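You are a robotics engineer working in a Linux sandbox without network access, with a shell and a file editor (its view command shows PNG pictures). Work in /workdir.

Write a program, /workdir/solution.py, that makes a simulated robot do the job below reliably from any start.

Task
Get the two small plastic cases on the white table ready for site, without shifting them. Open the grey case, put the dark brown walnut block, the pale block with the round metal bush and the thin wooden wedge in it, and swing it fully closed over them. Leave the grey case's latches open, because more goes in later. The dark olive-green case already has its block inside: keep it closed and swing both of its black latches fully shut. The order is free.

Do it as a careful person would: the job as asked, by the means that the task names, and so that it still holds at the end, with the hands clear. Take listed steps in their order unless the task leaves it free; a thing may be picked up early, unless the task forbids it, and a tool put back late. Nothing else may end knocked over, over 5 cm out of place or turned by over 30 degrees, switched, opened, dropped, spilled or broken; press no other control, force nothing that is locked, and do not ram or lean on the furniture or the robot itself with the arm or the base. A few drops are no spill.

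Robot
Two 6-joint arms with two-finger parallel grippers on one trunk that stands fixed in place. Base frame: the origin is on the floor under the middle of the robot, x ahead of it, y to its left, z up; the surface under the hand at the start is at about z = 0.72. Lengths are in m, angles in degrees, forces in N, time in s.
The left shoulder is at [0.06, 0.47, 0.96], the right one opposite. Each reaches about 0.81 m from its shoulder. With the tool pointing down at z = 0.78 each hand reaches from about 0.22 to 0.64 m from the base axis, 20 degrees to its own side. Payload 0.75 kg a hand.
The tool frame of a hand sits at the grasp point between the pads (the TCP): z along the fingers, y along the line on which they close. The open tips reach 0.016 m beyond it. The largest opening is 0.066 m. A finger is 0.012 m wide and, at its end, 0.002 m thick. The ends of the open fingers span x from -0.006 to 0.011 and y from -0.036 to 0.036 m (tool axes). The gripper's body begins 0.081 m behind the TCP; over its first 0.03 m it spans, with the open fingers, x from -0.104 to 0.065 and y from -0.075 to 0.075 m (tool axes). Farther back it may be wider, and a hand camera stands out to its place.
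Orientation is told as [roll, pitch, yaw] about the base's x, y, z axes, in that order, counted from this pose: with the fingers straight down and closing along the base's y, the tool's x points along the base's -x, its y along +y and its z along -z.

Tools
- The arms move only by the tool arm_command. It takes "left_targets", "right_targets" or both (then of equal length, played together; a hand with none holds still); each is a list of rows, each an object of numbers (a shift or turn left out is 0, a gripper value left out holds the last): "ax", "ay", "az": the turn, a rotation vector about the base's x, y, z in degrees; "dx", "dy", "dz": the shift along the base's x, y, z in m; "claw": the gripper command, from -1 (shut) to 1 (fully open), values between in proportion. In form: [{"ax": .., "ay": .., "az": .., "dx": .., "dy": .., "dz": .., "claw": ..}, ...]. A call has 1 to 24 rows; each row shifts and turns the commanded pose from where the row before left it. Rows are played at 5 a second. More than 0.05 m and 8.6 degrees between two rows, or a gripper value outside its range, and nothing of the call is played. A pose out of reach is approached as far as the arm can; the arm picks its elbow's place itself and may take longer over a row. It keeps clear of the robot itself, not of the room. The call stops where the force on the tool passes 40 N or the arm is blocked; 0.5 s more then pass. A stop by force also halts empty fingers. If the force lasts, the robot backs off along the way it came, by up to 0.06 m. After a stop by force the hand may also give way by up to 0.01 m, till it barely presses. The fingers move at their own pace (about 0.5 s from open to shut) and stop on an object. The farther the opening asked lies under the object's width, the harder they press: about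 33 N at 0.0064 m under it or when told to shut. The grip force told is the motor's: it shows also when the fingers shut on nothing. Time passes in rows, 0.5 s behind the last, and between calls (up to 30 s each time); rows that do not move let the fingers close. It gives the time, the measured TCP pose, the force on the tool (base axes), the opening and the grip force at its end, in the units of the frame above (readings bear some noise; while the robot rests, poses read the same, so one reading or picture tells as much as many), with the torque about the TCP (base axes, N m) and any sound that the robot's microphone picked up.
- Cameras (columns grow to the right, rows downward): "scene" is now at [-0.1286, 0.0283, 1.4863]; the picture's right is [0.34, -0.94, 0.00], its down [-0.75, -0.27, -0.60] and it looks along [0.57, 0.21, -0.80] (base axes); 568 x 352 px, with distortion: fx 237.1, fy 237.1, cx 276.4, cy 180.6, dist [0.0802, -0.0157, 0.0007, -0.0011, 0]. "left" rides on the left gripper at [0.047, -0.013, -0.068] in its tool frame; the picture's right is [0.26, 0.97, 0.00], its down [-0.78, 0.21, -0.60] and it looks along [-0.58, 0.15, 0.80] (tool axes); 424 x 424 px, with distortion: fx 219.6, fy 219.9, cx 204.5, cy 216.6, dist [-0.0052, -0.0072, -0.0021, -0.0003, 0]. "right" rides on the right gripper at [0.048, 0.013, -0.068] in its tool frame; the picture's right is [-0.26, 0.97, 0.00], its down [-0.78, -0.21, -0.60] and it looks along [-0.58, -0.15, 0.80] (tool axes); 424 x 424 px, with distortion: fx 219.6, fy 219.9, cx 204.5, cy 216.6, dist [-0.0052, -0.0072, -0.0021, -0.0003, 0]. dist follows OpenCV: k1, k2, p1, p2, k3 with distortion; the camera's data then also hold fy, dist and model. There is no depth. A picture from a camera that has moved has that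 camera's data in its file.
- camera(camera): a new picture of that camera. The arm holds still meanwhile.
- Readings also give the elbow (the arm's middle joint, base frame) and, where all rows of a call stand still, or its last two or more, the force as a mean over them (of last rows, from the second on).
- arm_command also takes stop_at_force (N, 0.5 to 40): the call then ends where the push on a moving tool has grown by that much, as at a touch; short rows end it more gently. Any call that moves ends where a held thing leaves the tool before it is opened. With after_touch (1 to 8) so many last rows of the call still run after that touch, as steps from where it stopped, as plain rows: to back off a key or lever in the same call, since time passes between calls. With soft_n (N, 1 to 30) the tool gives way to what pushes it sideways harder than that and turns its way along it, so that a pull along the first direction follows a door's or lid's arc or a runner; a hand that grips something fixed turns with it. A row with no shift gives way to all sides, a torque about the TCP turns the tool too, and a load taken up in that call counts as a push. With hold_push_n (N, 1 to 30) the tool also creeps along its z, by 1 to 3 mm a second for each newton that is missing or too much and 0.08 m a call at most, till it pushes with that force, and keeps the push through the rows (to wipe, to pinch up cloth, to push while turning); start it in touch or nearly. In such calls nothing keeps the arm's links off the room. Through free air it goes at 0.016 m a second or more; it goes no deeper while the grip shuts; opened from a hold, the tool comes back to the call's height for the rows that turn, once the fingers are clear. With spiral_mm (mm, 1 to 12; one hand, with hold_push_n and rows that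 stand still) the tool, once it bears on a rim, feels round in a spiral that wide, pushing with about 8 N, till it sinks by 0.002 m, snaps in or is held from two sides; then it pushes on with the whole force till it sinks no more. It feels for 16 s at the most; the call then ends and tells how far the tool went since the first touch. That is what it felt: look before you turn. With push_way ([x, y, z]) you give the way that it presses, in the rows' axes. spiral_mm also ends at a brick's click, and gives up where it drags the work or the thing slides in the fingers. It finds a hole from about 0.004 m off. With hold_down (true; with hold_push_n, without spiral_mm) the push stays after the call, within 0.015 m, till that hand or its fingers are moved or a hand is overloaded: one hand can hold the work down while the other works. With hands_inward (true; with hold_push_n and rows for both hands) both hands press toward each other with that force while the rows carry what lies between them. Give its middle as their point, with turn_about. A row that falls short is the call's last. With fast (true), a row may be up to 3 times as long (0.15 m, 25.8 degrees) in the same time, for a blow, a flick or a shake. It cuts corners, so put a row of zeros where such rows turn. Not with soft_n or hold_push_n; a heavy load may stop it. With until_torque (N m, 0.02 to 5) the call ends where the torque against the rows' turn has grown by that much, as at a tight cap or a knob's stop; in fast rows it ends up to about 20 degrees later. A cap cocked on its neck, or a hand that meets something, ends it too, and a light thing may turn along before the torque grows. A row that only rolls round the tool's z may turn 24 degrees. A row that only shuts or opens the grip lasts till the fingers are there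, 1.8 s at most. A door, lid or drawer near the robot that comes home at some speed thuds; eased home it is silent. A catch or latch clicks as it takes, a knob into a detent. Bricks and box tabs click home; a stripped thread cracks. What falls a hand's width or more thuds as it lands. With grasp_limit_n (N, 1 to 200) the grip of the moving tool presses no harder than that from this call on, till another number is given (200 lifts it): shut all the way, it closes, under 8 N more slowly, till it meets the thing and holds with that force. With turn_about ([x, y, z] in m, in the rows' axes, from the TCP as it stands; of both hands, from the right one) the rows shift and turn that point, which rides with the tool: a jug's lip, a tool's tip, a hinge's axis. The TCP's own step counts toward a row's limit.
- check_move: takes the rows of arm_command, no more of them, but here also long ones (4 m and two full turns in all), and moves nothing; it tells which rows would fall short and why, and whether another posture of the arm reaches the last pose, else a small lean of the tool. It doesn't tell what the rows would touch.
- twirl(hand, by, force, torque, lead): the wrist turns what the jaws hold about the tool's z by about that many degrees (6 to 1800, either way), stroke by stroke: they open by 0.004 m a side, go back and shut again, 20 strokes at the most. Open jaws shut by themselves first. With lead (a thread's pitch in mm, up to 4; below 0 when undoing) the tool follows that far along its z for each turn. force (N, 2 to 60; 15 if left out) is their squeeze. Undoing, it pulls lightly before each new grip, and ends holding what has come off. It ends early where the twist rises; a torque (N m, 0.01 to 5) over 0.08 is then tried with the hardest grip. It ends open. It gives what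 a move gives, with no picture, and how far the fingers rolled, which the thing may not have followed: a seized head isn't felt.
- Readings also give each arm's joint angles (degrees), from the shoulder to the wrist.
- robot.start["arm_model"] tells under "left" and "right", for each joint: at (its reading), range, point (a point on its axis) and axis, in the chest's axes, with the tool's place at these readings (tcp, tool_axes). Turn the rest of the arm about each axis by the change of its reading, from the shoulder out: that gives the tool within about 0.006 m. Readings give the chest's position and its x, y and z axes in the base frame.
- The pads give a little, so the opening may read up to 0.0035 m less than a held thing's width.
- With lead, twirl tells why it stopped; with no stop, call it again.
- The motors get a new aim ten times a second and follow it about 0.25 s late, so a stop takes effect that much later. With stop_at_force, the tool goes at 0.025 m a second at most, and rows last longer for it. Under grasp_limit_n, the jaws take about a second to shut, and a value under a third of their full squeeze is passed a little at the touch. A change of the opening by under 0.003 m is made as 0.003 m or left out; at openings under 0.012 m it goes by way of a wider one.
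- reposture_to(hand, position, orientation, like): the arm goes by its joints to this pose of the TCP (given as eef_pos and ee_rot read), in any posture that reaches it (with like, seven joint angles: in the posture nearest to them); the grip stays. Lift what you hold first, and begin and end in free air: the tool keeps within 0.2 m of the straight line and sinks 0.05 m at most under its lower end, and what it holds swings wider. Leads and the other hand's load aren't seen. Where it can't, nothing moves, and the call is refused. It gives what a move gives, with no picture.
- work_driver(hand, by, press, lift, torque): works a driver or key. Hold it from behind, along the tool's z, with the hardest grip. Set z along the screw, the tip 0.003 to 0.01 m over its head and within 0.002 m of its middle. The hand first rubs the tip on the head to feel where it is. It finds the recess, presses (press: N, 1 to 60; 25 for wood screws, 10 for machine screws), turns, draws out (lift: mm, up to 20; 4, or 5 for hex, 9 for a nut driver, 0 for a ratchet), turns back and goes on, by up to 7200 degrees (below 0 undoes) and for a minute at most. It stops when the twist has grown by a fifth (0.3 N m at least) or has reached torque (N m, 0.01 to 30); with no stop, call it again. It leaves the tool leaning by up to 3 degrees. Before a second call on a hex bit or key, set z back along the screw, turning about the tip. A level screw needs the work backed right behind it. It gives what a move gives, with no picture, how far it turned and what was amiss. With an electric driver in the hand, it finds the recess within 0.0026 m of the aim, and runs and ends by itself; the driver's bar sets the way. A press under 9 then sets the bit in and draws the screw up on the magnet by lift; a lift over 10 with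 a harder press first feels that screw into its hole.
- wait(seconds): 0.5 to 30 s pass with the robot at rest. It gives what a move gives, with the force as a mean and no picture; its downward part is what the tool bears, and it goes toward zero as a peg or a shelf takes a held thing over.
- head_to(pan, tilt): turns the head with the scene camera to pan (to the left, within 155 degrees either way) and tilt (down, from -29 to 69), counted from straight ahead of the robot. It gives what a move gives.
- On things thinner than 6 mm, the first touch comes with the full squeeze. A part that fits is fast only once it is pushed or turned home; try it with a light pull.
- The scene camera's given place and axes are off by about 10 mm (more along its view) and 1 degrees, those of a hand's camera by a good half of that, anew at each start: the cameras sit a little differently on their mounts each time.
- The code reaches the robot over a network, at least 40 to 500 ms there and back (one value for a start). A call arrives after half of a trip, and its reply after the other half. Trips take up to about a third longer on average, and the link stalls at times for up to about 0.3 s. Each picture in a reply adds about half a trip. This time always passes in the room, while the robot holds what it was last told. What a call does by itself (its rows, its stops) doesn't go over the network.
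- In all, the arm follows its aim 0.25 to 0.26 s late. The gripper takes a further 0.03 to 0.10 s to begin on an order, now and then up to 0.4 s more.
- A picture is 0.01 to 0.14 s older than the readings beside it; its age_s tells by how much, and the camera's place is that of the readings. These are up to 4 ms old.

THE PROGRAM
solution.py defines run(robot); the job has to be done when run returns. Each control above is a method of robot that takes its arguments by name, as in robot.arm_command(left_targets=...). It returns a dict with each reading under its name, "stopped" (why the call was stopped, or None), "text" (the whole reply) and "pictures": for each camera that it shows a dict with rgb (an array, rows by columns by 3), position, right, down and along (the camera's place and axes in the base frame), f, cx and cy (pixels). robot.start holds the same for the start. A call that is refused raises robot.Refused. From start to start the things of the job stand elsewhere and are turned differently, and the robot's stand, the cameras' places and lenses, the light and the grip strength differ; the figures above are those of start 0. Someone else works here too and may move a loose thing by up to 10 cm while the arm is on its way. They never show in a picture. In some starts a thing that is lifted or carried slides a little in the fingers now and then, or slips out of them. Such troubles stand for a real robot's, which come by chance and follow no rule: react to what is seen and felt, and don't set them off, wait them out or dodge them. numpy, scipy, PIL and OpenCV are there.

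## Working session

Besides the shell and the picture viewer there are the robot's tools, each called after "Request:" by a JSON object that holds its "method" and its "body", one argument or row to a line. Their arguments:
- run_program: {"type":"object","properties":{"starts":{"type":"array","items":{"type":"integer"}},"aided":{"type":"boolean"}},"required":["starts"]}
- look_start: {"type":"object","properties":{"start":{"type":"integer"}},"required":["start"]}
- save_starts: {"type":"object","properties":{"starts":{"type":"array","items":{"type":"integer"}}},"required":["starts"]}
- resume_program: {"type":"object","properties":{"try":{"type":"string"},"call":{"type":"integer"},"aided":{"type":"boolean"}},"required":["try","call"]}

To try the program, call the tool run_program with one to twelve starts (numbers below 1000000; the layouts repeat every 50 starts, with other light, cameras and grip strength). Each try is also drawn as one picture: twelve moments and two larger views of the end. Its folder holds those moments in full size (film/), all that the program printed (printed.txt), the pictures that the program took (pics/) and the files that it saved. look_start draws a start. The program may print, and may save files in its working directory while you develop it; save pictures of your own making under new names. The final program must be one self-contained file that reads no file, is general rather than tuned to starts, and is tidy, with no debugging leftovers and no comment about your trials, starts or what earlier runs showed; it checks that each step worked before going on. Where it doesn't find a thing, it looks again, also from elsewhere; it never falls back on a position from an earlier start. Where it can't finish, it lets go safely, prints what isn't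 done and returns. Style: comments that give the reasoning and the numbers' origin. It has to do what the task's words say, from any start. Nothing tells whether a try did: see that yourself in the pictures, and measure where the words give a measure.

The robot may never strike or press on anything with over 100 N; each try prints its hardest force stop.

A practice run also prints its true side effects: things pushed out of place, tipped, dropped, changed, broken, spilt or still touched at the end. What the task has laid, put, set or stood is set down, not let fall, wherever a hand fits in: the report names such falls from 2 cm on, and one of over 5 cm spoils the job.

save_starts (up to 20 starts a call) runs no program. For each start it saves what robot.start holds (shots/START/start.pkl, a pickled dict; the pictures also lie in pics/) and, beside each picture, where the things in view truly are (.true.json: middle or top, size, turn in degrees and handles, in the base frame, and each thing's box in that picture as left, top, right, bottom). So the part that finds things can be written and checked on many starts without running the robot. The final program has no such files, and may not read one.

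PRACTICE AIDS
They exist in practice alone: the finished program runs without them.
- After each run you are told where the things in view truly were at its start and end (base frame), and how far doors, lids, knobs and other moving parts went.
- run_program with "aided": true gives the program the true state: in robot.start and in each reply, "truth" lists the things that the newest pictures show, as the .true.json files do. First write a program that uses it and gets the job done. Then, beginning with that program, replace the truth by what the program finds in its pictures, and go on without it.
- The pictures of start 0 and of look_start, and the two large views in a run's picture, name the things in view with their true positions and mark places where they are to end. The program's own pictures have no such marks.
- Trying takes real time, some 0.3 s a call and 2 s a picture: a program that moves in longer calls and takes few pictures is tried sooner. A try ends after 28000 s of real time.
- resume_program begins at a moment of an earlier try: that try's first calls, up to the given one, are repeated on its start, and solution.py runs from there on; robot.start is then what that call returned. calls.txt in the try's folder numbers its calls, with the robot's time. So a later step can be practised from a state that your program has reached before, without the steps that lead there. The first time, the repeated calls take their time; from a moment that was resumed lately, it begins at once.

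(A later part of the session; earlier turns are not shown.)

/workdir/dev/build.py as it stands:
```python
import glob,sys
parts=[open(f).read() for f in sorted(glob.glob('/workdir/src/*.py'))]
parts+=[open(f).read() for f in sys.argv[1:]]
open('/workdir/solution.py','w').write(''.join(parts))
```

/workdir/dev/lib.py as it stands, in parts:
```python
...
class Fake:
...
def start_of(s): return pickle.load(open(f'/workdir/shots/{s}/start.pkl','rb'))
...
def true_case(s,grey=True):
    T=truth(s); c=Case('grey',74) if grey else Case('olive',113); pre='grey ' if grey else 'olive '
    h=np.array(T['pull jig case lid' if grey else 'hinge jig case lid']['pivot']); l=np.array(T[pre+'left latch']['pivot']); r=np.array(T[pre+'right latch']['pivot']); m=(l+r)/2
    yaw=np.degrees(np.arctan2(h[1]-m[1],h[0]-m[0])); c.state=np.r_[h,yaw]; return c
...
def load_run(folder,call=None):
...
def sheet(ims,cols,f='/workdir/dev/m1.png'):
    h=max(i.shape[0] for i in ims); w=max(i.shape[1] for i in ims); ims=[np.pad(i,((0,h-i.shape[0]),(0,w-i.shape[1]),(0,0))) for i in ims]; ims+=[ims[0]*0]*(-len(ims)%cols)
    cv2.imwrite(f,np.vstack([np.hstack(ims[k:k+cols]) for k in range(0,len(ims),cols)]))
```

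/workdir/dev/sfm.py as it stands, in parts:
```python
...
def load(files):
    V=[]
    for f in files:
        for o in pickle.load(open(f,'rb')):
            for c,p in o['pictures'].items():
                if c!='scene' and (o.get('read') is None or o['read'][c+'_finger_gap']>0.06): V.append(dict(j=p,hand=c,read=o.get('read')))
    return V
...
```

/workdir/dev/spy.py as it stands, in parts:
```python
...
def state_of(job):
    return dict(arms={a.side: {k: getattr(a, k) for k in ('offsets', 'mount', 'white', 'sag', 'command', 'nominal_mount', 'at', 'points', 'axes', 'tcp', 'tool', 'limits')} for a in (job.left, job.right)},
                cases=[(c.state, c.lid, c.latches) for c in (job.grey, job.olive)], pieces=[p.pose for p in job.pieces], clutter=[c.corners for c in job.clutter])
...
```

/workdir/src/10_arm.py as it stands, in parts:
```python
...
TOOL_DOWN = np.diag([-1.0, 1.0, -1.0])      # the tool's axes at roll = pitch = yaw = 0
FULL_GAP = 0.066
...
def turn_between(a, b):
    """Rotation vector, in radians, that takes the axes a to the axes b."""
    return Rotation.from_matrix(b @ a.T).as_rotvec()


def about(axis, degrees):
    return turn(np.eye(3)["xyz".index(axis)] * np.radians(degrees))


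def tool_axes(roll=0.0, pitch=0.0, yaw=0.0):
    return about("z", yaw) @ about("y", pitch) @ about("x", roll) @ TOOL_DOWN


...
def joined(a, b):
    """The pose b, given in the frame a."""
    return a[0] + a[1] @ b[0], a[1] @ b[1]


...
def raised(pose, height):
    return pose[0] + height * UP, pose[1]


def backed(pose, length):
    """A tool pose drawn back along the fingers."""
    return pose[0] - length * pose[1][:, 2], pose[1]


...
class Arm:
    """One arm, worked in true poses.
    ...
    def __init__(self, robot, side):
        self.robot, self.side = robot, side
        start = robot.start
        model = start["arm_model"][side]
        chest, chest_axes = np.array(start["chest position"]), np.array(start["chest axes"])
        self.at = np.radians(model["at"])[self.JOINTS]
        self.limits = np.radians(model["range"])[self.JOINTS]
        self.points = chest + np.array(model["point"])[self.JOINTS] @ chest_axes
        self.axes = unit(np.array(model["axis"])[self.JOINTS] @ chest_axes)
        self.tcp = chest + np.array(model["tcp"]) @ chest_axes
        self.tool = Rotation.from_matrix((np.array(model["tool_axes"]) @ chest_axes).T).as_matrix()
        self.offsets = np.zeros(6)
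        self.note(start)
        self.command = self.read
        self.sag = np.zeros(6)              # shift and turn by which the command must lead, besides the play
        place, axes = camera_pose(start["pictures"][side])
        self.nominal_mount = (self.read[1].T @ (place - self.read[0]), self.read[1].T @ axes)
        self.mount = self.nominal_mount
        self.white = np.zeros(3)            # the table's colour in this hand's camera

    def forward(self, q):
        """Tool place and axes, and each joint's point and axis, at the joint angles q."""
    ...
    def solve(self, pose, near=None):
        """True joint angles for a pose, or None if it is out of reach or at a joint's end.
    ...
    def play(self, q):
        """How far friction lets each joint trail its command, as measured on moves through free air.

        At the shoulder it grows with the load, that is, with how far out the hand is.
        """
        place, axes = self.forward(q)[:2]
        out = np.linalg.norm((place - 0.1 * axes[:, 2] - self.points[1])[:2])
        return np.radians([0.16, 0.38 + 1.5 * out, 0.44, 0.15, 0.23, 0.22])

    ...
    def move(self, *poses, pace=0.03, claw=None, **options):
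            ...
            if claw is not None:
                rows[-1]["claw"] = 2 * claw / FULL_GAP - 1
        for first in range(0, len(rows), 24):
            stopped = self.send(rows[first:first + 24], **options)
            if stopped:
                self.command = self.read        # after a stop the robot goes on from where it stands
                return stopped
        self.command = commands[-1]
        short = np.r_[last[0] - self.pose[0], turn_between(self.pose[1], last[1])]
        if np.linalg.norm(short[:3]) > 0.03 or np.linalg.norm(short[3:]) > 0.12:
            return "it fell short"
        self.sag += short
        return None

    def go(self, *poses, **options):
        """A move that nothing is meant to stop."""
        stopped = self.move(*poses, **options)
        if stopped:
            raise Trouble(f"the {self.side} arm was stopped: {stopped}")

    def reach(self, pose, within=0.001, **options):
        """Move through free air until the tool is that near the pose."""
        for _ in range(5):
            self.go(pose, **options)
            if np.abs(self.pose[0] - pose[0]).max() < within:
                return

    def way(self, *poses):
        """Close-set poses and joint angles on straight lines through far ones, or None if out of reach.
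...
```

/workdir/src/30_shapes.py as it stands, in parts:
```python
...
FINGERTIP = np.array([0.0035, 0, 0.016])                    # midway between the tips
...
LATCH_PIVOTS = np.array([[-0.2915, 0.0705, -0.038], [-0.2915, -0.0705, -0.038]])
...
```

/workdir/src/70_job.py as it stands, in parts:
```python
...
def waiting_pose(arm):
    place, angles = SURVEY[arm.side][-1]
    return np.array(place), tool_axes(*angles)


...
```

```bash
cd /workdir; for s in 0 7 10; do echo == $s; tail -n +11 runs/019_start$s/notes.txt | grep -v mark | cut -c1-190; done
```

```text
== 0
[99 c58] pack wedge cost 0.0 room 16 hold [-18.   0.  10.]
[105 c61] near wedge [308.2 121.2 729.2] yaw 101.3 tilt 0.0 [2.1 1.  0. ] 0.52 TRUE oak wedge [303 121 729] 101.0 0
[106 c63] near wedge [308.7 121.3 729.2] yaw 101.3 tilt 0.0 [ 0.5  0.1 -0. ] 0.54 TRUE oak wedge [303 121 729] 101.0 0
[113 c69] down [-4.3  1.7 -2.3] [0.6 0.6 5.1]
[115 c70] down [ 5.3 -1.5  2.6] [-0.7  1.5  5.8]
[116 c71] gap 0.0289 32.5 [ 5.4 -2.   3.5]
[118 c73] in hand [-0.2 -1.   0.3 -1.3] 0.55 gap 0.0289 [312.8 112.9 825.7] yaw 100.6 tilt 2.4 TRUE oak wedge [308 113 826] 101.0 1
[126 c76] in hand [-0.4 -0.  -0.3  1. ] 0.65 gap 0.0289 [540.6 219.4 826.8] yaw -0.1 tilt 1.2 TRUE oak wedge [535 222 825] 0.0 1
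[129 c78] down [-2.3  2.4  0.8] [ 4.3 -0.2  4.8]
[130 c79] down [ 0.2 -0.9  0.2] [-15.4   8.8   5. ]
[132 c80] down [ 2.4 -1.1  5.7] [-10.3   5.5  10.3]
[136 c84] set [544.9 220.3 737. ] yaw 0.7 tilt 0.0 [ 2.9 -0.3  2.5] 0.68 TRUE oak wedge [540 222 736] 1.0 1
[136 c84] pack bushed block cost 0.2 room 8 hold [-3.  0.  6.]
[153 c89] near bushed block [313.1 267.  740.2] yaw 84.8 tilt 0.0 [ 0.6 -0.4 -0.6] 0.43 TRUE bushelock [309 268 741] 85.0 1 | brassbush 0.0
[155 c91] near bushed block [313.2 267.1 740.5] yaw 84.6 tilt 0.0 [0.2 0.2 0.3] 0.44 TRUE bushelock [309 268 741] 85.0 1 | brassbush 0.0
[162 c97] down [-1.  -0.3 -0.2] [ 1.4 -3.4  7. ]
[163 c98] down [ 0.5  0.2 -1.1] [ 1.6 -3.3  5.7]
[165 c99] gap 0.0593 33.1 [ 0.2  0.3 -0.5]
[167 c101] in hand [-0.8  1.6 -0.4 -0.9] 0.35 gap 0.0593 [313.6 267.2 832.3] yaw 84.7 tilt 0.9 TRUE bushelock [310 269 832] 85.0 1 | brassbush 0.0
[175 c104] in hand [0.1 0.1 0.1 0. ] 0.38 gap 0.0593 [468.8 275.  837.4] yaw -0.2 tilt 1.7 TRUE bushelock [464 275 837] 0.0 3 | brassbush 0.0
[178 c106] down [-1.3  1.2 -0.6] [ 1.5 -1.6  3.8]
[180 c107] down [ 1.3 -0.7  1.7] [-5.9  1.6  4.7]
[181 c108] down [ 1.2 -1.5  5.2] [-9.3  6.  12.8]
[186 c112] set [470.3 272.6 745.5] yaw -0.7 tilt 0.0 [ 0.2 -2.  -0. ] 0.44 TRUE bushelock [466 273 747] 0.0 0 | brassbush 0.0
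[186 c112] pack walnut block cost 0.5 room 23 hold [9. 0. 5.]
[193 c115] near walnut block [413.9 457.2 742.1] yaw 152.0 tilt 0.0 [ 0.4 -0.7  1.2] 0.72 TRUE roughlock [409 458 740] -28.0 0
[195 c117] near walnut block [414.7 457.2 742.1] yaw 152.1 tilt 0.0 [0.7 0.  0. ] 0.74 TRUE roughlock [409 458 740] -28.0 0
[197 c119] down [0.4 0.1 0.1] [ 3.8 -0.5  6.6]
[199 c120] down [ 1.3  0.3 -0.4] [ 3.7 -1.4  5.8]
[200 c121] gap 0.0595 32.9 [1.4 0.5 0.1]
[203 c123] in hand [-0.1  1.5  0.2  0.5] 0.64 gap 0.0595 [418.6 456.4 833.2] yaw 151.7 tilt 0.5 TRUE roughlock [413 457 831] -29.0 0
[211 c126] in hand [-0.2 -0.1 -0.  -0.1] 0.6 gap 0.0595 [594.  275.9 831. ] yaw 0.2 tilt 3.4 TRUE roughlock [590 278 829] -180.0 3
[218 c132] down [-1.4  1.3  2.1] [ 3.1 -1.   4. ]
[220 c133] down [ 1.  -1.2  1.5] [-12.2   4.1   2.5]
[222 c134] down [ 1.  -0.4  5.3] [-19.3   6.8   8.4]
[226 c138] set [598.2 275.2 747.8] yaw -0.7 tilt 0.0 [2.1 0.7 2.2] 0.64 TRUE roughlock [593 277 746] 180.0 0
== 7
[102 c55] pack wedge cost 0.1 room 18 hold [-14.   0.  10.]
[115 c60] near wedge [355.   44.6 727.1] yaw 90.5 tilt 0.0 [-1.   1.3 -0.3] 0.5 TRUE oak wedge [350  40 729] 90.0 0
[118 c63] near wedge [355.   45.4 727.2] yaw 90.5 tilt 0.0 [-0.   0.8  0. ] 0.47 TRUE oak wedge [350  40 729] 90.0 0
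[124 c68] down [-1.2 -1.3  0.6] [ 2.  -4.   4.3]
[126 c69] down [ 0.   1.3 -0. ] [ 1.5 -4.4  3.6]
[127 c70] gap 0.0288 28.2 [-0.3  1.2  0.8]
[129 c72] in hand [ 0.8  1.3 -1.5  0.4] 0.46 gap 0.0288 [357.   40.9 822.7] yaw 90.9 tilt 0.5 TRUE oak wedge [352  36 824] 90.0 1
[137 c75] in hand [ 0.2 -0.2 -0.6  0. ] 0.53 gap 0.0288 [580.3 126.7 823.7] yaw 0.5 tilt 2.4 TRUE oak wedge [575 121 825] 0.0 3
[140 c77] down [-1.3  1.3 -0.1] [ 4.9 -4.8  5.3]
[141 c78] down [-0.1  0.8  0.6] [-22.1  15.3   5.4]
[143 c79] down [ 1.8 -1.1  6.8] [-16.   12.1   8.7]
[148 c83] set [584.9 124.4 733.3] yaw 0.4 tilt 0.0 [ 2.4 -1.4  2.1] 0.61 TRUE oak wedge [580 119 736] 0.0 0
[148 c83] pack bushed block cost 0.1 room 14 hold [-2.  0.  6.]
[156 c87] near bushed block [356.8 270.2 737.7] yaw 3.9 tilt 0.0 [-0.3  0.9 -0.2] 0.42 TRUE bushelock [353 266 740] 3.0 0 | brassbush 0.0
[159 c90] near bushed block [356.9 270.2 738.3] yaw 4.0 tilt 0.0 [0.  0.1 0.7] 0.4 TRUE bushelock [353 266 740] 3.0 0 | brassbush 0.0
[162 c92] down [0.1 0.5 1. ] [ 1.7 -2.   6. ]
[163 c93] down [-0.5 -1.4 -1.9] [-7.9  6.   6.1]
[165 c94] gap 0.0594 27.7 [-1.  -2.3 -1.4]
[167 c96] in hand [-0.2 -1.9 -0.6 -0.2] 0.39 gap 0.0594 [358.  270.4 828.3] yaw 4.0 tilt 0.8 TRUE bushelock [354 266 830] 3.0 1 | brassbush 0.0
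[171 c98] in hand [ 0.1 -0.1 -0.2  0.2] 0.37 gap 0.0594 [513.1 179.5 828.7] yaw 0.8 tilt 0.6 TRUE bushelock [508 174 830] 0.0 1 | brassbush 0.0
[174 c100] down [-2.5  0.4  1.2] [ 3.6 -1.6  4.2]
[176 c101] down [-0.1  0.4 -0.2] [-13.5   7.4   3. ]
[177 c102] down [ 1.8 -1.2  5.5] [-16.1  11.    8.1]
[182 c106] set [517.3 177.2 744.4] yaw 0.5 tilt 0.0 [ 1.4 -2.   2.2] 0.47 TRUE bushelock [513 173 747] 0.0 0 | brassbush 0.0
[182 c106] pack walnut block cost 1.4 room 6 hold [-3.  0. 14.]
[192 c110] near walnut block [487.9 348.6 737.4] yaw 85.9 tilt 0.0 [-2.2 -1.4  0.4] 0.7 TRUE roughlock [486 345 740] -95.0 0
[194 c112] near walnut block [487.7 348.5 737.8] yaw 85.9 tilt 0.0 [-0.2 -0.1  0.4] 0.69 TRUE roughlock [486 345 740] -95.0 0
[197 c114] down [ 0.8 -0.8  1.2] [ 3.  -2.5  3.9]
[199 c115] down [ 0.2 -0.7 -0.4] [-1.2 -0.4  5.2]
[200 c116] gap 0.0594 27.7 [ 0.4 -0.7  0.1]
[202 c118] in hand [ 0.6 -0.4 -0.5  0.1] 0.54 gap 0.0594 [490.9 346.9 828.2] yaw 86.0 tilt 0.4 TRUE roughlock [488 344 830] -95.0 0
[208 c120] in hand [ 0.7 -0.2 -0.1 -0.5] 0.59 gap 0.0594 [630.6 182.4 827.7] yaw 0.4 tilt 2.3 TRUE roughlock [628 177 829] 180.0 2
[212 c123] down [-1.3  1.9  4.1] [ 3.7 -2.9  3.3]
[214 c124] down [ 1.1 -1.4  2.3] [-2.5  2.   3.1]
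[216 c125] down [ 1.9 -0.4  6. ] [-18.7   9.7   5.8]
[220 c129] set [635.1 181.3 744. ] yaw 0.1 tilt 0.0 [-0.8  0.9  1.7] 0.61 TRUE roughlock [633 176 746] 180.0 0
== 10
[113 c53] pack wedge cost 0.1 room 13 hold [-24.   0.  10.]
[120 c56] near wedge [306.3 145.1 728.6] yaw 93.5 tilt 0.0 [0.1 0.3 1. ] 0.46 TRUE oak wedge [305 144 729] 93.0 0
[122 c58] near wedge [306.2 144.9 729.4] yaw 93.6 tilt 0.0 [-0.1 -0.2  0.8] 0.5 TRUE oak wedge [305 144 729] 93.0 0
[126 c60] down [-1.1 -0.1  0.6] [-6.9 11.   4.8]
[127 c61] down [ 0.3  0.4 -0.5] [-5.3  7.2  7.2]
[129 c62] gap 0.0288 32.9 [-0.3  1.1  0. ]
[132 c64] in hand [ 1.2  0.6 -0.7 -1.5] 0.52 gap 0.0288 [308.1 144.5 822. ] yaw 93.4 tilt 0.7 TRUE oak wedge [307 143 821] 93.0 1
[140 c67] in hand [ 0.1  0.1 -0.4 -0. ] 0.59 gap 0.0288 [532.2 221.5 827.2] yaw 0.7 tilt 1.6 TRUE oak wedge [531 219 826] 1.0 1
[145 c70] down [-2.  -0.4  2.7] [ 3.3 -1.8  4. ]
[147 c71] down [1.1 0.5 0.8] [-11.4   5.7   4.7]
[149 c72] down [ 2.9 -1.   6.4] [-7.7  6.  10.4]
[154 c76] set [537.4 220.6 737.1] yaw 1.0 tilt 0.0 [ 2.4 -2.7  3.5] 0.63 TRUE oak wedge [537 218 736] 1.0 0
[154 c76] pack bushed block cost 4 room 10 hold [ 4.  0. 42.]
[173 c81] near bushed block [300.5 290.8 739. ] yaw 112.1 tilt 0.0 [-0.9 -0.1 -0.4] 0.41 TRUE bushelock [301 290 741] -69.0 1 | brassbush 0.0
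[176 c84] near bushed block [300.4 290.9 740.1] yaw 111.7 tilt 0.0 [-0.1  0.1  1.2] 0.39 TRUE bushelock [301 290 741] -69.0 1 | brassbush 0.0
[180 c86] down [ 0.3 -1.1  0.5] [ 2.3 -1.1  6.8]
[181 c87] down [-0.3  1.5 -0.3] [ 1.4 -1.   7.1]
[183 c88] gap 0.0272 32.9 [-0.5  1.7  0.4]
[186 c90] in hand [-1.3  0.7  0.3  0.4] 0.4 gap 0.0272 [302.8 290.8 832. ] yaw 112.3 tilt 0.4 TRUE bushelock [303 290 832] -68.0 2 | brassbush 0.0
[194 c93] in hand [ 0.4  0.2 -0.3 -0.2] 0.42 gap 0.0272 [462.  274.4 837. ] yaw 0.3 tilt 1.8 TRUE bushelock [462 271 837] -180.0 3 | brassbush -0.0
[198 c95] down [-2.1  1.3 -0.1] [ 2.6 -0.9  5.6]
[200 c96] down [-0.4  1.1  0.9] [ 1.2 -2.2  4.2]
[202 c97] down [ 1.3 -0.4  4.6] [-3.4  3.  12.7]
[207 c101] set [463.5 275.1 745.8] yaw 0.5 tilt 0.0 [ 1.1 -1.5  1.3] 0.5 TRUE bushelock [464 273 747] -180.0 0 | brassbush 0.0
[207 c101] pack walnut block cost 4.4 room 8 hold [-39.   0.  15.]
[221 c105] near walnut block [409.6 404.8 739.8] yaw -0.0 tilt 0.0 [ 5.3 -0.2 -0.2] 0.31 TRUE roughlock [340 404 740] -1.0 0
[223 c107] near walnut block [409.8 404.7 739.6] yaw 0.1 tilt 0.0 [ 0.2 -0.2 -0.2] 0.35 TRUE roughlock [340 404 740] -1.0 0
[228 c110] down [-0.7 -0.  -0.2] [-9.2  1.6  6.5]
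[230 c111] down [1.7 1.1 0.2] [-4.7  0.1  7.3]
[232 c112] gap 0.0595 32.9 [2.4 0.5 0.7]
[234 c114] in hand [3.  0.3 0.6 0.8] 0.22 gap 0.0595 [408.  404.6 830.4] yaw -0.6 tilt 1.1 TRUE roughlock [335 405 832] -2.0 1
[239 c116] in hand [3.1 0.  0.8 0.3] 0.14 gap 0.0595 [585.1 282.6 831.1] yaw 0.4 tilt 0.6 TRUE roughlock [508 280 832] -1.0 1
[244 c119] down [ 1.4  0.7 11.5] [ 4.  -0.5  7.7]
[246 c120] down [ 0.2 -1.4 -1. ] [-15.4   7.7   6.5]
[248 c121] down [ 2.6 -3.1 13.3] [-3.8 -1.3 19.5]
[254 c125] set [582.4 286.8 744.5] yaw 9.9 tilt 0.0 [-0.   3.  -0.1] 0.13 TRUE roughlock [511 280 778] 2.0 32
```

```bash
cd /workdir; cat > dev/t27.py <<'E'
import pickle,sys,numpy as np
np.set_printoptions(suppress=True,linewidth=200,formatter={'float':lambda x:f'{x:5.2f}'})
M=pickle.load(open(f'runs/{sys.argv[1]}/moves.pkl','rb'))
for m in M:
    if int(sys.argv[2])<=m['call']<=int(sys.argv[3]):
        print(m['call'],'want',np.degrees(m['want']-m['q0']).clip(-9,9),'miss',np.degrees(m['q1']-m['want']),'err',(m['err']*1000).round(1), np.degrees(m['q1']).round().astype(int) if m['n']>1 else '')
E
python3 dev/t27.py 019_start0 59 80; python3 dev/t27.py 019_start0 86 99;  python3 dev/t27.py 019_start7 85 94; grep -c . runs/019_start0/calls.txt
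```

```text
59 want [ 9.00  9.00  1.12  9.00  9.00 -9.00] miss [ 0.12 -2.02  2.85 -0.35 -1.48  1.15] err [-4.80  7.00  3.60] [ 57  29  99  -4  52 -20]
60 want [-0.12  2.02 -2.85  0.35  1.48 -1.15] miss [-0.02 -0.09  0.06  0.17  0.00 -0.08] err [-0.30 -0.00  0.40] 
62 want [-0.26  5.27  0.60 -0.17 -5.86 -0.53] miss [ 0.15 -0.33  0.45 -0.26  0.02  0.30] err [-1.60  1.50  0.80] 
64 want [-0.21  1.25 -0.50  0.26 -0.89 -0.36] miss [-0.03  0.12 -0.26  0.02 -0.07 -0.03] err [ 1.10 -1.20  0.00] 
65 want [ 0.04 -0.12  0.26 -0.02  0.07  0.03] miss [-0.04  0.12  0.12  0.45  0.33 -0.44] err [-2.00  1.50 -1.40] 
66 want [ 0.04 -0.12 -0.12 -0.45 -0.33  0.44] miss [ 0.05  0.09 -0.32 -0.36 -0.09  0.21] err [ 1.70 -1.60  0.50] 
67 want [-0.05 -0.10  0.33  0.36  0.09 -0.21] miss [-0.05 -0.17  0.55  0.17 -0.11 -0.23] err [-1.70  2.40 -0.80] 
68 want [ 0.05  0.17 -0.55 -0.17  0.11  0.23] miss [ 0.01 -0.21  0.06 -0.18 -0.20  0.45] err [ 0.90 -0.60  1.40] 
69 want [-0.01  1.78 -0.11  0.18 -1.31 -0.45] miss [-0.00 -0.12 -0.36  0.04 -0.47 -0.23] err [ 2.50 -3.90  2.30] 
70 want [ 0.00  1.19  0.28 -0.04 -0.52  0.23] miss [-0.04  0.05  0.63 -0.17  0.20  0.32] err [-2.50  4.90 -2.60] 
72 want [-0.03 -9.00 -2.18  0.23  9.00 -0.44] miss [-0.04  0.93 -1.18  0.33  0.41 -0.56] err [ 1.70 -3.70 -2.00] 
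75 want [-9.00  9.00 -9.00 -1.73  9.00 -9.00] miss [ 0.58  1.03 -1.28 -0.87  1.59  0.88] err [-2.00 -1.80 -3.20] [  30   43   68   -6   69 -148]
77 want [-0.77 -0.34  0.02  1.38 -0.20 -1.27] miss [-0.02  0.41 -0.63  0.08  0.21 -0.01] err [ 1.50 -0.80 -0.60] 
78 want [ 0.02  4.55  2.59 -0.14 -7.12  0.14] miss [-0.11 -0.67  1.16  0.01 -0.45  0.38] err [-2.30  2.40  0.80] 
79 want [ 0.11  3.64 -1.02 -0.04 -2.66 -0.32] miss [ 0.07  0.02 -0.10  0.02 -0.02 -0.71] err [ 0.20 -0.90  0.20] 
80 want [-0.07  1.68 -0.06 -0.04 -1.53  0.74] miss [-0.01 -0.54 -0.13 -0.02  0.07  0.40] err [ 2.40 -1.10  5.70] 
87 want [ 9.00 -9.00  9.00 -9.00 -9.00  9.00] miss [ 0.64 -1.93  0.76 -2.66  0.12  2.88] err [ 2.50  2.20  9.60] [ 47  15 120 -16  51 141]
88 want [-0.64  1.93 -0.76  2.65 -0.12 -2.88] miss [-0.12  0.07  0.17  0.08 -0.69 -0.52] err [ 0.80 -0.50 -1.30] 
90 want [-0.54  3.82  1.09 -0.97 -4.42  1.39] miss [ 0.07 -0.44  0.30  0.28  0.14 -0.05] err [-1.80  0.30  1.60] 
92 want [-0.24  1.36  0.00 -0.58 -1.39  0.03] miss [-0.33 -0.01  0.03  0.28  0.31 -0.04] err [-0.20  2.00  0.00] 
93 want [ 0.33  0.01 -0.03 -0.28 -0.32  0.05] miss [ 0.39  0.23 -0.09 -0.62 -0.06  0.43] err [-0.20 -1.00 -0.90] 
94 want [-0.39 -0.23  0.09  0.62  0.07 -0.43] miss [-0.14  0.24 -0.03  0.34  0.06 -0.46] err [-0.60  0.70 -1.40] 
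95 want [ 0.14 -0.24  0.03 -0.34 -0.06  0.46] miss [ 0.04 -0.23  0.04 -0.13 -0.27  0.37] err [ 1.00 -1.00  1.10] 
96 want [-0.03  0.24 -0.04  0.12  0.27 -0.37] miss [-0.01 -0.11  0.04  0.12 -0.11 -0.12] err [ 0.10 -0.50  0.50] 
97 want [-0.26  1.84  0.36 -0.61 -2.02  0.50] miss [-0.22 -0.13  0.13  0.10 -0.08 -0.39] err [ 0.40  1.00  0.40] 
98 want [-0.30  3.63  0.37 -1.19 -3.88  1.26] miss [ 0.17 -0.08 -0.13 -0.06  0.33  0.03] err [-0.20 -0.70  0.90] 
85 want [-1.76 -9.00  9.00  5.88 -9.00  0.12] miss [ 0.18 -2.47  0.24 -0.58  1.42  0.64] err [-0.40  0.60 14.40] [ 34  15 118   1  47  43]
86 want [-0.18  2.47 -0.24  0.58 -1.42 -0.64] miss [-0.12 -0.04 -0.11  0.31  0.15 -0.41] err [ 0.30 -0.20  0.60] 
88 want [ 0.02  4.06  1.01 -0.31 -5.07  0.62] miss [-0.11 -0.49  0.77  0.10 -0.44 -0.18] err [-2.00  2.00  0.50] 
89 want [ 0.11  0.49 -0.78 -0.10  0.44  0.18] miss [ 0.14  0.20 -0.19 -0.13 -0.04  0.36] err [ 0.50 -1.00 -0.60] 
91 want [-0.15  0.77  0.29  0.13 -1.02 -0.21] miss [ 0.05 -0.02 -0.06 -0.22  0.26  0.16] err [-0.20  0.40  0.30] 
92 want [-0.05  1.89  0.17  0.23 -2.24 -0.16] miss [-0.16  0.13  0.06  0.32 -0.14 -0.51] err [-0.20  0.50 -1.00] 
93 want [ 0.16  3.60 -0.12 -0.31 -3.53  0.50] miss [ 0.04 -0.27 -0.08  0.25  0.11 -0.11] err [ 0.60 -1.30  1.90] 
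138
```

```bash
cd /workdir; python3 - <<'E'
p='src/10_arm.py'; s=open(p).read()
s=s.replace('''        self.sag = np.zeros(6)              # shift and turn by which the command must lead, besides the play
''','''        self.sag = np.zeros(6)              # shift and turn by which the command must lead, besides the play
        self.lead, self.slack = np.zeros(6), np.zeros(6)    # each joint's last lead, and its play beyond the usual
''')
s=s.replace("return np.radians([0.16, 0.38 + 1.5 * out, 0.44, 0.15, 0.23, 0.22])","return np.radians([0.15, 0.38 + 1.5 * out, 0.38, 0.12, 0.2, 0.18]) + self.slack")
s=s.replace('''        self.sag += short
        return None
''','''        self.learn(path[-1] - path[0], path[-1] - self.q - self.offsets, lead)
        return None

    def learn(self, way, short, lead):
        """Learn from how far (joint angles) a move fell short.

        Where a joint has turned back on a short way, half of that is put down to its play: then the
        lead for the other direction stays as it was, and small corrections don't swing to and fro.
        """
        if np.abs(way[:3]).max() < 0.15:
            short = 0.8 * short
            half = np.where(lead * self.lead < 0, short / 2, 0)
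            self.slack = np.clip(self.slack + half * np.sign(lead), -0.003, 0.006)
            short -= half
        else:
            self.slack /= 2
        self.lead = lead
        now, wanted = self.forward(self.q), self.forward(self.q + short)
        self.sag += np.r_[wanted[0] - now[0], turn_between(now[1], wanted[1])]
''')
s=s.replace('''        short = np.r_[last[0] - self.pose[0], turn_between(self.pose[1], last[1])]
        if np.linalg.norm(short[:3]) > 0.03 or np.linalg.norm(short[3:]) > 0.12:
''','''        if np.linalg.norm(last[0] - self.pose[0]) > 0.03 or np.linalg.norm(turn_between(self.pose[1], last[1])) > 0.12:
''')
s=s.replace("return np.radians([0.15, 0.38 + 1.5 * out, 0.38, 0.12, 0.2, 0.18]) + self.slack","return np.maximum(np.radians([0.15, 0.38 + 1.5 * out, 0.38, 0.12, 0.2, 0.18]) + self.slack, 0.001)")
open(p,'w').write(s)
p='dev/spy.py'; s=open(p).read()
s=s.replace("'sag', 'command',","'sag', 'lead', 'slack', 'command',")
open(p,'w').write(s)
E
cat > dev/e3.py <<'E'
def main(robot):
    a = Arm(robot, 'left'); b = Arm(robot, 'right'); b.go(waiting_pose(b))
    for pose in [(np.array([0.308, 0.12, 0.83]), tool_axes(0, 0, -79)), (np.array([0.31, 0.27, 0.84]), tool_axes(0, 10, 85)), (np.array([0.30, 0.36, 0.84]), tool_axes(0, 0, 150)), (np.array([0.30, 0.02, 0.84]), tool_axes(0, 0, 10))]:
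        a.go(*[p for p, q in a.way(raised(a.pose, 0.03), raised(pose, 0.08))])
        a.reach(raised(pose, 0.07), 0.002); a.reach(raised(pose, 0.04), 0.002, pace=0.015); a.reach(raised(pose, 0.033), 0.0008, pace=0.006)
        a.go(raised(pose, 0.021), pace=0.006); a.go(pose, pace=0.006)
E
python3 dev/build.py dev/spy.py dev/e3.py
```

```text
(no output)
```

Request:
{"method": "run_program", "body": {
  "starts": [0]
}}

```text
start 0: the program ran to its end; ended at 27 s after 14 calls; force stops 0; side effects: none; picture: runs/020_start0/film.png
truly, at the start (base frame, m): rough walnut block middle [0.409, 0.458, 0.74], turned -28.0 degrees; bushed block middle [0.309, 0.268, 0.741], turned 85.0 degrees; left latch middle [0.374, 0.03, 0.804], turned to 70.0 degrees (shut 0.0, open 70.0); right latch middle [0.374, -0.111, 0.804], turned to 70.0 degrees (shut 0.0, open 70.0); oak wedge middle [0.303, 0.121, 0.729], turned 101.0 degrees; left latch middle [0.364, 0.324, 0.765], turned to 70.0 degrees (shut 0.0, open 70.0); brass bush middle [0.308, 0.268, 0.765], slid to 0.0 (shut 0.0, open 0.016); pull jig case lid middle [0.537, 0.255, 0.815], turned to -0.0 degrees (shut 0.0, open 105.0); hinge jig case lid middle [0.548, -0.04, 0.854], turned to -0.0 degrees (shut 0.0, open 105.0); right latch middle [0.365, 0.183, 0.765], turned to 70.0 degrees (shut 0.0, open 70.0); pull jig case middle [0.519, 0.255, 0.757], turned -90.0 degrees; shop rag middle [0.468, 0.201, 0.721], its own corners [[0.613, 0.09, 0.721], [0.572, 0.345, 0.721], [0.332, 0.31, 0.721], [0.373, 0.054, 0.721]], 100% lying open; hinge jig case middle [0.529, -0.04, 0.776], turned -90.0 degrees; nut driver middle [0.335, 0.629, 0.853], turned 90.0 degrees; battery pack middle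 [0.712, 0.31, 0.758], turned 90.0 degrees
truly, at the end (base frame, m): rough walnut block middle [0.409, 0.458, 0.74], turned -28.0 degrees; bushed block middle [0.309, 0.268, 0.741], turned 85.0 degrees; left latch middle [0.374, 0.03, 0.804], turned to 70.0 degrees (shut 0.0, open 70.0); right latch middle [0.374, -0.111, 0.804], turned to 70.0 degrees (shut 0.0, open 70.0); oak wedge middle [0.303, 0.121, 0.729], turned 101.0 degrees; brass bush middle [0.308, 0.268, 0.765], slid to 0.0 (shut 0.0, open 0.016); left latch middle [0.364, 0.324, 0.765], turned to 70.0 degrees (shut 0.0, open 70.0); right latch middle [0.365, 0.183, 0.765], turned to 70.0 degrees (shut 0.0, open 70.0); shop rag middle [0.468, 0.201, 0.721], its own corners [[0.613, 0.09, 0.721], [0.572, 0.345, 0.721], [0.332, 0.31, 0.721], [0.373, 0.054, 0.721]], 100% lying open; pull jig case lid middle [0.537, 0.255, 0.815], turned to -0.0 degrees (shut 0.0, open 105.0); pull jig case middle [0.519, 0.255, 0.757], turned -90.0 degrees; nut driver middle [0.335, 0.629, 0.853], turned 90.0 degrees; hinge jig case lid middle [0.548, -0.04, 0.854], turned to -0.0 degrees (shut 0.0, open 105.0); hinge jig case middle [0.529, -0.04, 0.776], turned -90.0 degrees; battery pack middle [0.712, 0.31, 0.758], turned 90.0 degrees
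truly, parts that move: left latch turns from 0 (shut) to 70 (open) degrees: 70 at the start, 70 to 70 on the way, 70 at the end; right latch turns from 0 (shut) to 70 (open) degrees: 70 at the start, 70 to 70 on the way, 70 at the end; left latch turns from 0 (shut) to 70 (open) degrees: 70 at the start, 70 to 70 on the way, 70 at the end; brass bush slides from 0 (shut) to 16 (open) mm: 0 at the start, 0 to 0 on the way, 0 at the end; pull jig case lid turns from 0 (shut) to 105 (open) degrees: -0 at the start, -0 to -0 on the way, -0 at the end; hinge jig case lid turns from 0 (shut) to 105 (open) degrees: -0 at the start, -0 to -0 on the way, -0 at the end; right latch turns from 0 (shut) to 70 (open) degrees: 70 at the start, 70 to 70 on the way, 70 at the end
e, 0.03), raised(pose, 0.08))])
                         ~~~~~^^^^^^^^^^^^^^^^^^^^^^^^^^^^^^^^^^^^^^^^^^
TypeError: 'NoneType' object is not iterable

cpu 0
```

```bash
cd /workdir; python3 dev/t27.py 020_start0 2 80
```

```text
2 want [ 9.00  9.00 -1.65  0.08 -9.00 -9.00] miss [-0.38  0.40  0.09  0.91  0.55 -0.33] err [-1.70  2.20 -3.40] [ 54  19  94   1  68 -25]
3 want [ 0.38  0.35  0.82 -0.91 -2.21  0.33] miss [-0.04  0.12 -0.20  0.06  0.44 -0.27] err [-0.20  0.50  0.10] 
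4 want [ 0.04  2.42  2.55 -0.06 -5.33  0.27] miss [ 0.09 -0.05  0.26 -0.26 -0.20  0.02] err [-0.40  0.70 -0.80] 
5 want [-0.09  0.71  0.20  0.26 -0.92 -0.02] miss [-0.16  0.04  0.10  0.37 -0.10 -0.04] err [-0.10  0.30 -0.70] 
6 want [ 0.16  1.13  0.63 -0.37 -1.79  0.04] miss [-0.06 -0.12  0.01 -0.01 -0.11  0.05] err [ 0.70 -0.20  0.90] 
7 want [ 0.06  2.31  1.05  0.01 -3.14 -0.05] miss [-0.06 -0.33  0.67  0.04 -0.66 -0.29] err [-0.50  1.30 -0.40] 
9 want [-9.00 -9.00  9.00  9.00  2.55  9.00] miss [ 1.64 -0.29 -0.77 -2.19  0.61  2.56] err [-0.60 -3.30  4.30] [ 35  -4 122   8  57 115]
10 want [-1.64  1.31  1.79  2.45 -2.61 -3.03] miss [-0.22 -0.09 -0.04  0.15  0.20 -0.18] err [ 0.20  0.70  0.70] 
11 want [ 0.21  3.56  2.74  0.82 -6.25 -1.38] miss [-0.20  0.06 -0.17  0.13  0.42 -0.26] err [ 0.10  0.60  0.40] 
12 want [ 0.20  0.84  0.72  0.14 -1.84 -0.14] miss [ 0.13 -0.11  0.24 -0.08 -0.34  0.16] err [-0.50 -0.10 -0.40] 
13 want [-0.13  1.72  0.63  0.60 -2.09 -0.91] miss [ 0.04 -0.13  0.26 -0.22 -0.32  0.38] err [-0.20  0.70 -0.40] 
14 want [-0.04  3.18  1.03  1.31 -3.91 -1.84] miss [ 0.07 -0.15  0.09 -0.24 -0.07  0.56] err [-0.10  0.30  0.40] 
```

```bash
cd /workdir; cat > dev/t29.py <<'E'
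exec(open('/workdir/dev/lib.py').read())
job,V=load_run('019_start10'); K=[56,58,64,76,81,84,90,101,105,107,114,125]
sheet([cv2.resize((255*(V[k].rgb[...,::-1]/255.)**0.7).astype(np.uint8),None,fx=1,fy=1) for k in K],4)
E
python3 dev/t29.py
```

```text
(no output)
```

View /workdir/dev/m1.png

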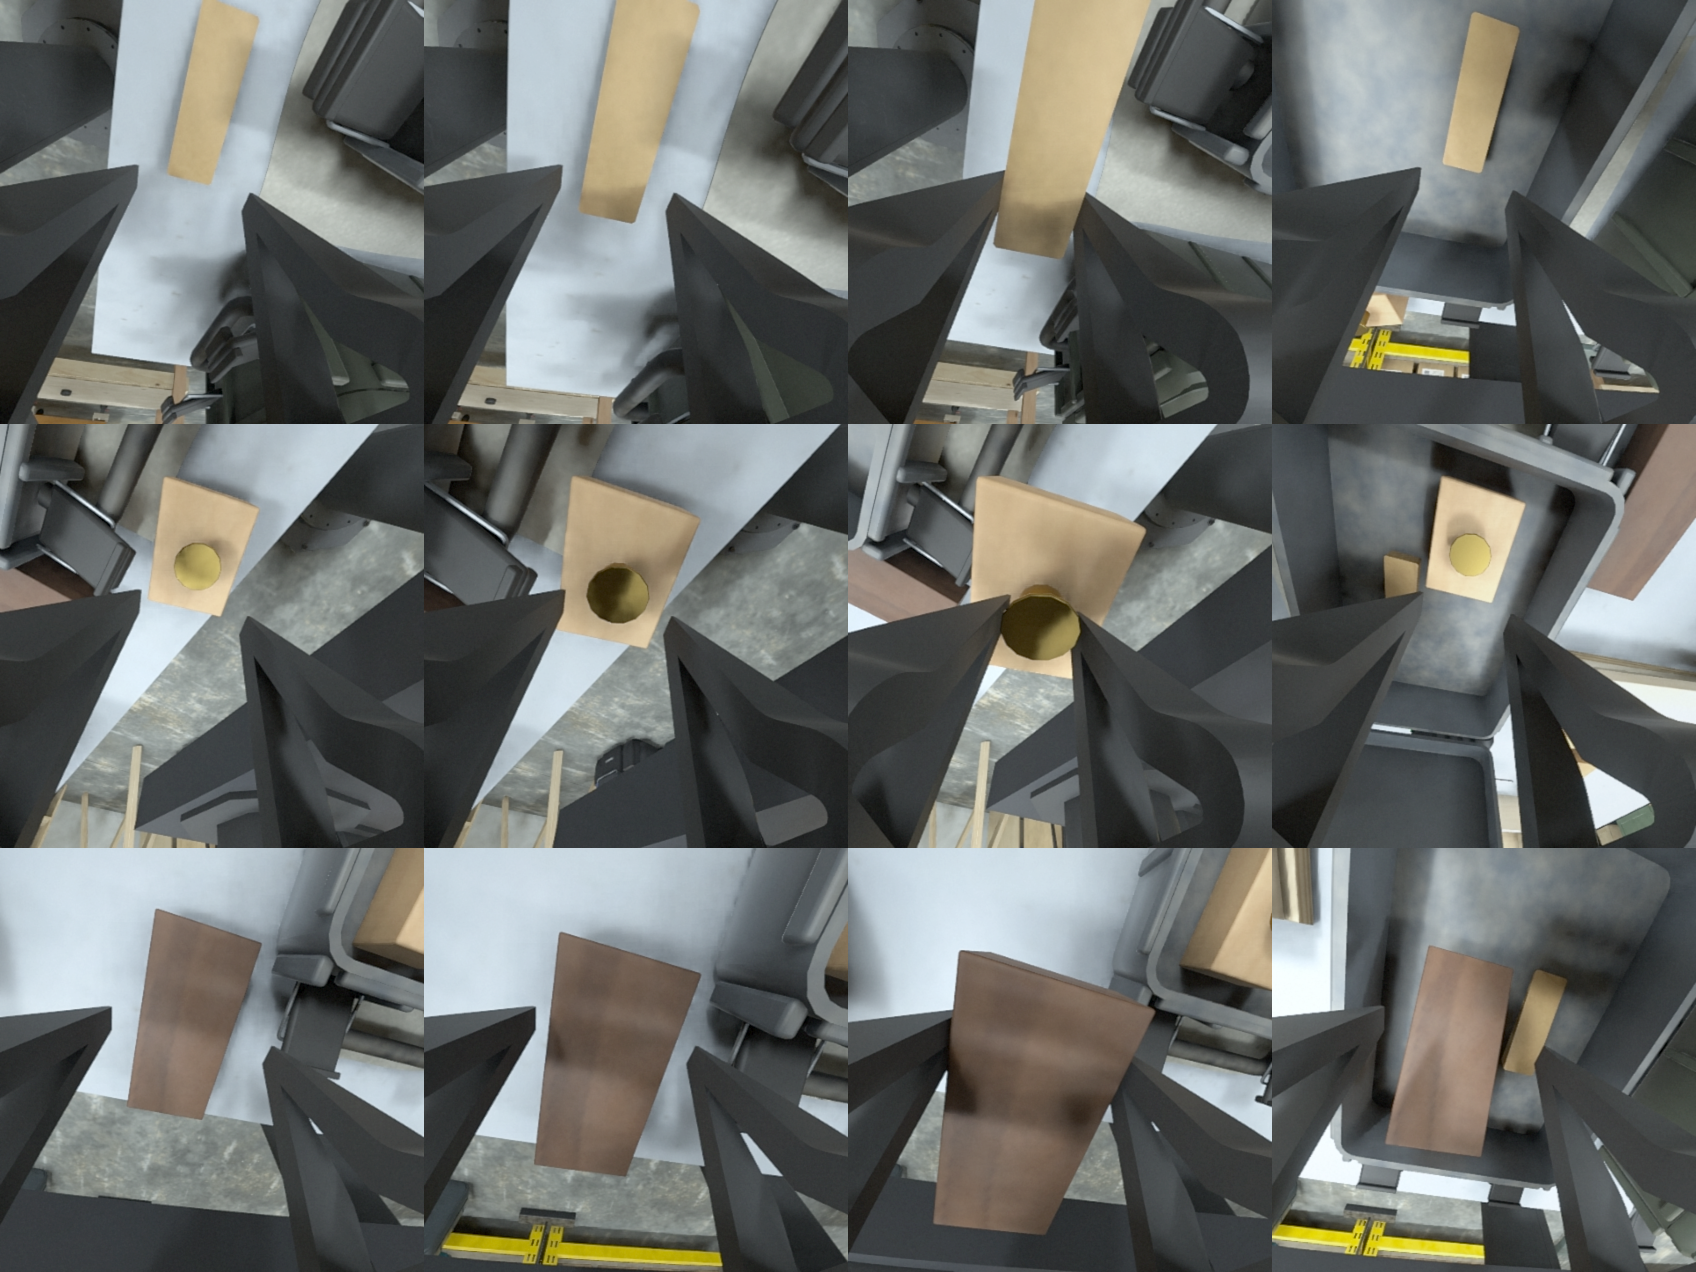

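```bash
cd /workdir; cat > dev/t30.py <<'E'
exec(open('/workdir/dev/lib.py').read())
def lever2(case, point, slope, swing, roll, gap=FULL_GAP):
    axes = about("z", swing) @ about("y", slope - 90) @ about("z", roll) @ TOOL_DOWN
    tip = FINGERTIP - [0, np.sign(axes[2, 1]) * gap / 2, 0]
    return joined(case.frame, (point - axes @ tip, axes))
f=lambda q:'---' if q is None else f'{np.degrees(q[2]):.0f}/{np.degrees(q[3]):.0f}/{np.degrees(q[4]):.0f}/{np.degrees(q[5]):.0f}'
for s in (0,1,2,7,31):
    a=Arm(Fake(start_of(s)),'left'); b=Arm(Fake(start_of(s)),'right'); g=true_case(s); o=true_case(s,False)
    print(s,g.state[:2].round(3))
    for sl in (0,10,18):
        print('  pinch slope',sl,[f(a.solve(backed(lever2(g,about('y',an)@[-0.285,0,0.006],sl,0,-90,0),bk-0.016))) for an,bk in ((82,0.1),(82,0),(70,0),(55,0))])
    for roll in(-90,90):
        print('  latch',roll,[f(b.solve(backed(lever2(o,LATCH_PIVOTS[k]+p,35,0,roll),bk))) for k in (0,1) for p,bk in (([-0.05,0,-0.005],0.08),([-0.045,0,-0.005],0),([0,0,0.042],0))])
print(np.degrees(a.limits).round().T)
E
python3 dev/t30.py
```

```text
0 [0.683 0.256]
  pinch slope 0 ['113/-125/49/47', '92/-127/39/44', '106/-129/46/49', '120/-129/56/56']
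  pinch slope 10 ['107/-105/38/26', '88/-105/30/23', '102/-111/36/33', '118/-116/45/43']
  pinch slope 18 ['101/-81/35/2', '83/-80/28/-2', '98/-91/32/13', '114/-101/38/28']
  latch -90 ['80/-62/67/-157', '75/-66/60/-157', '69/-63/59/-168', '118/-73/57/-139', '113/-83/50/-135', '108/-79/48/-148']
  latch 90 ['77/-62/67/22', '72/-65/60/21', '67/-62/60/11', '116/-72/58/40', '111/-82/51/44', '107/-78/48/31']
1 [0.682 0.206]
  pinch slope 0 ['105/-118/52/41', '84/-119/41/36', '98/-121/48/42', '112/-122/58/50']
  pinch slope 10 ['100/-99/43/21', '80/-97/35/16', '95/-104/40/26', '110/-109/48/37']
  pinch slope 18 ['93/-79/41/1', '75/-75/34/-5', '91/-85/37/8', '107/-95/43/24']
  latch -90 ['95/-66/63/-150', '90/-72/55/-149', '85/-69/54/-160', '129/-77/55/-133', '124/-91/48/-127', '119/-87/45/-141']
  latch 90 ['93/-65/63/29', '88/-71/56/30', '83/-68/55/19', '127/-76/55/46', '122/-90/48/52', '117/-85/45/38']
2 [0.733 0.206]
  pinch slope 0 ['95/-120/46/39', '70/-115/36/29', '87/-121/43/39', '103/-124/53/49']
  pinch slope 10 ['90/-97/38/17', '65/-89/31/4', '83/-101/36/20', '101/-110/43/35']
  pinch slope 18 ['82/-74/37/-6', '59/-65/33/-19', '79/-80/34/-0', '97/-94/38/19']
  latch -90 ['92/-68/59/-154', '85/-72/52/-154', '78/-68/52/-166', '126/-82/50/-136', '118/-95/44/-131', '112/-88/40/-146']
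  latch 90 ['90/-67/59/25', '83/-71/53/25', '76/-67/52/13', '124/-81/51/43', '117/-93/45/48', '111/-87/41/33']
7 [0.732 0.156]
  pinch slope 0 ['86/-113/49/32', '58/-105/38/19', '77/-113/45/31', '94/-118/54/42']
  pinch slope 10 ['80/-91/43/11', '53/-81/36/-5', '74/-94/40/13', '92/-103/46/28']
  pinch slope 18 ['73/-71/43/-9', '45/-60/40/-24', '69/-75/39/-5', '88/-88/42/14']
  latch -90 ['105/-72/56/-147', '98/-79/49/-146', '92/-74/47/-159', '135/-89/48/-131', '128/-104/43/-123', '121/-97/38/-139']
  latch 90 ['103/-71/56/32', '96/-78/49/33', '90/-73/48/20', '134/-88/48/49', '127/-103/43/56', '120/-95/38/39']
31 [0.732 0.256]
  pinch slope 0 ['103/-127/44/46', '78/-124/34/39', '95/-129/41/47', '111/-132/51/55']
  pinch slope 10 ['98/-104/34/23', '74/-97/27/13', '91/-109/32/28', '108/-118/40/42']
  pinch slope 18 ['90/-77/32/-4', '69/-69/27/-15', '87/-85/28/5', '105/-101/34/25']
  latch -90 ['76/-63/63/-161', '69/-66/57/-163', '---', '115/-77/53/-142', '108/-86/46/-139', '102/-80/44/-153']
  latch 90 ['74/-63/64/18', '66/-65/58/16', '58/-61/58/4', '113/-76/53/37', '106/-85/47/40', '100/-79/45/26']
[[-175. -104.    2. -175. -105. -175.]
 [ 175.   70.  178.  175.  126.  175.]]
```

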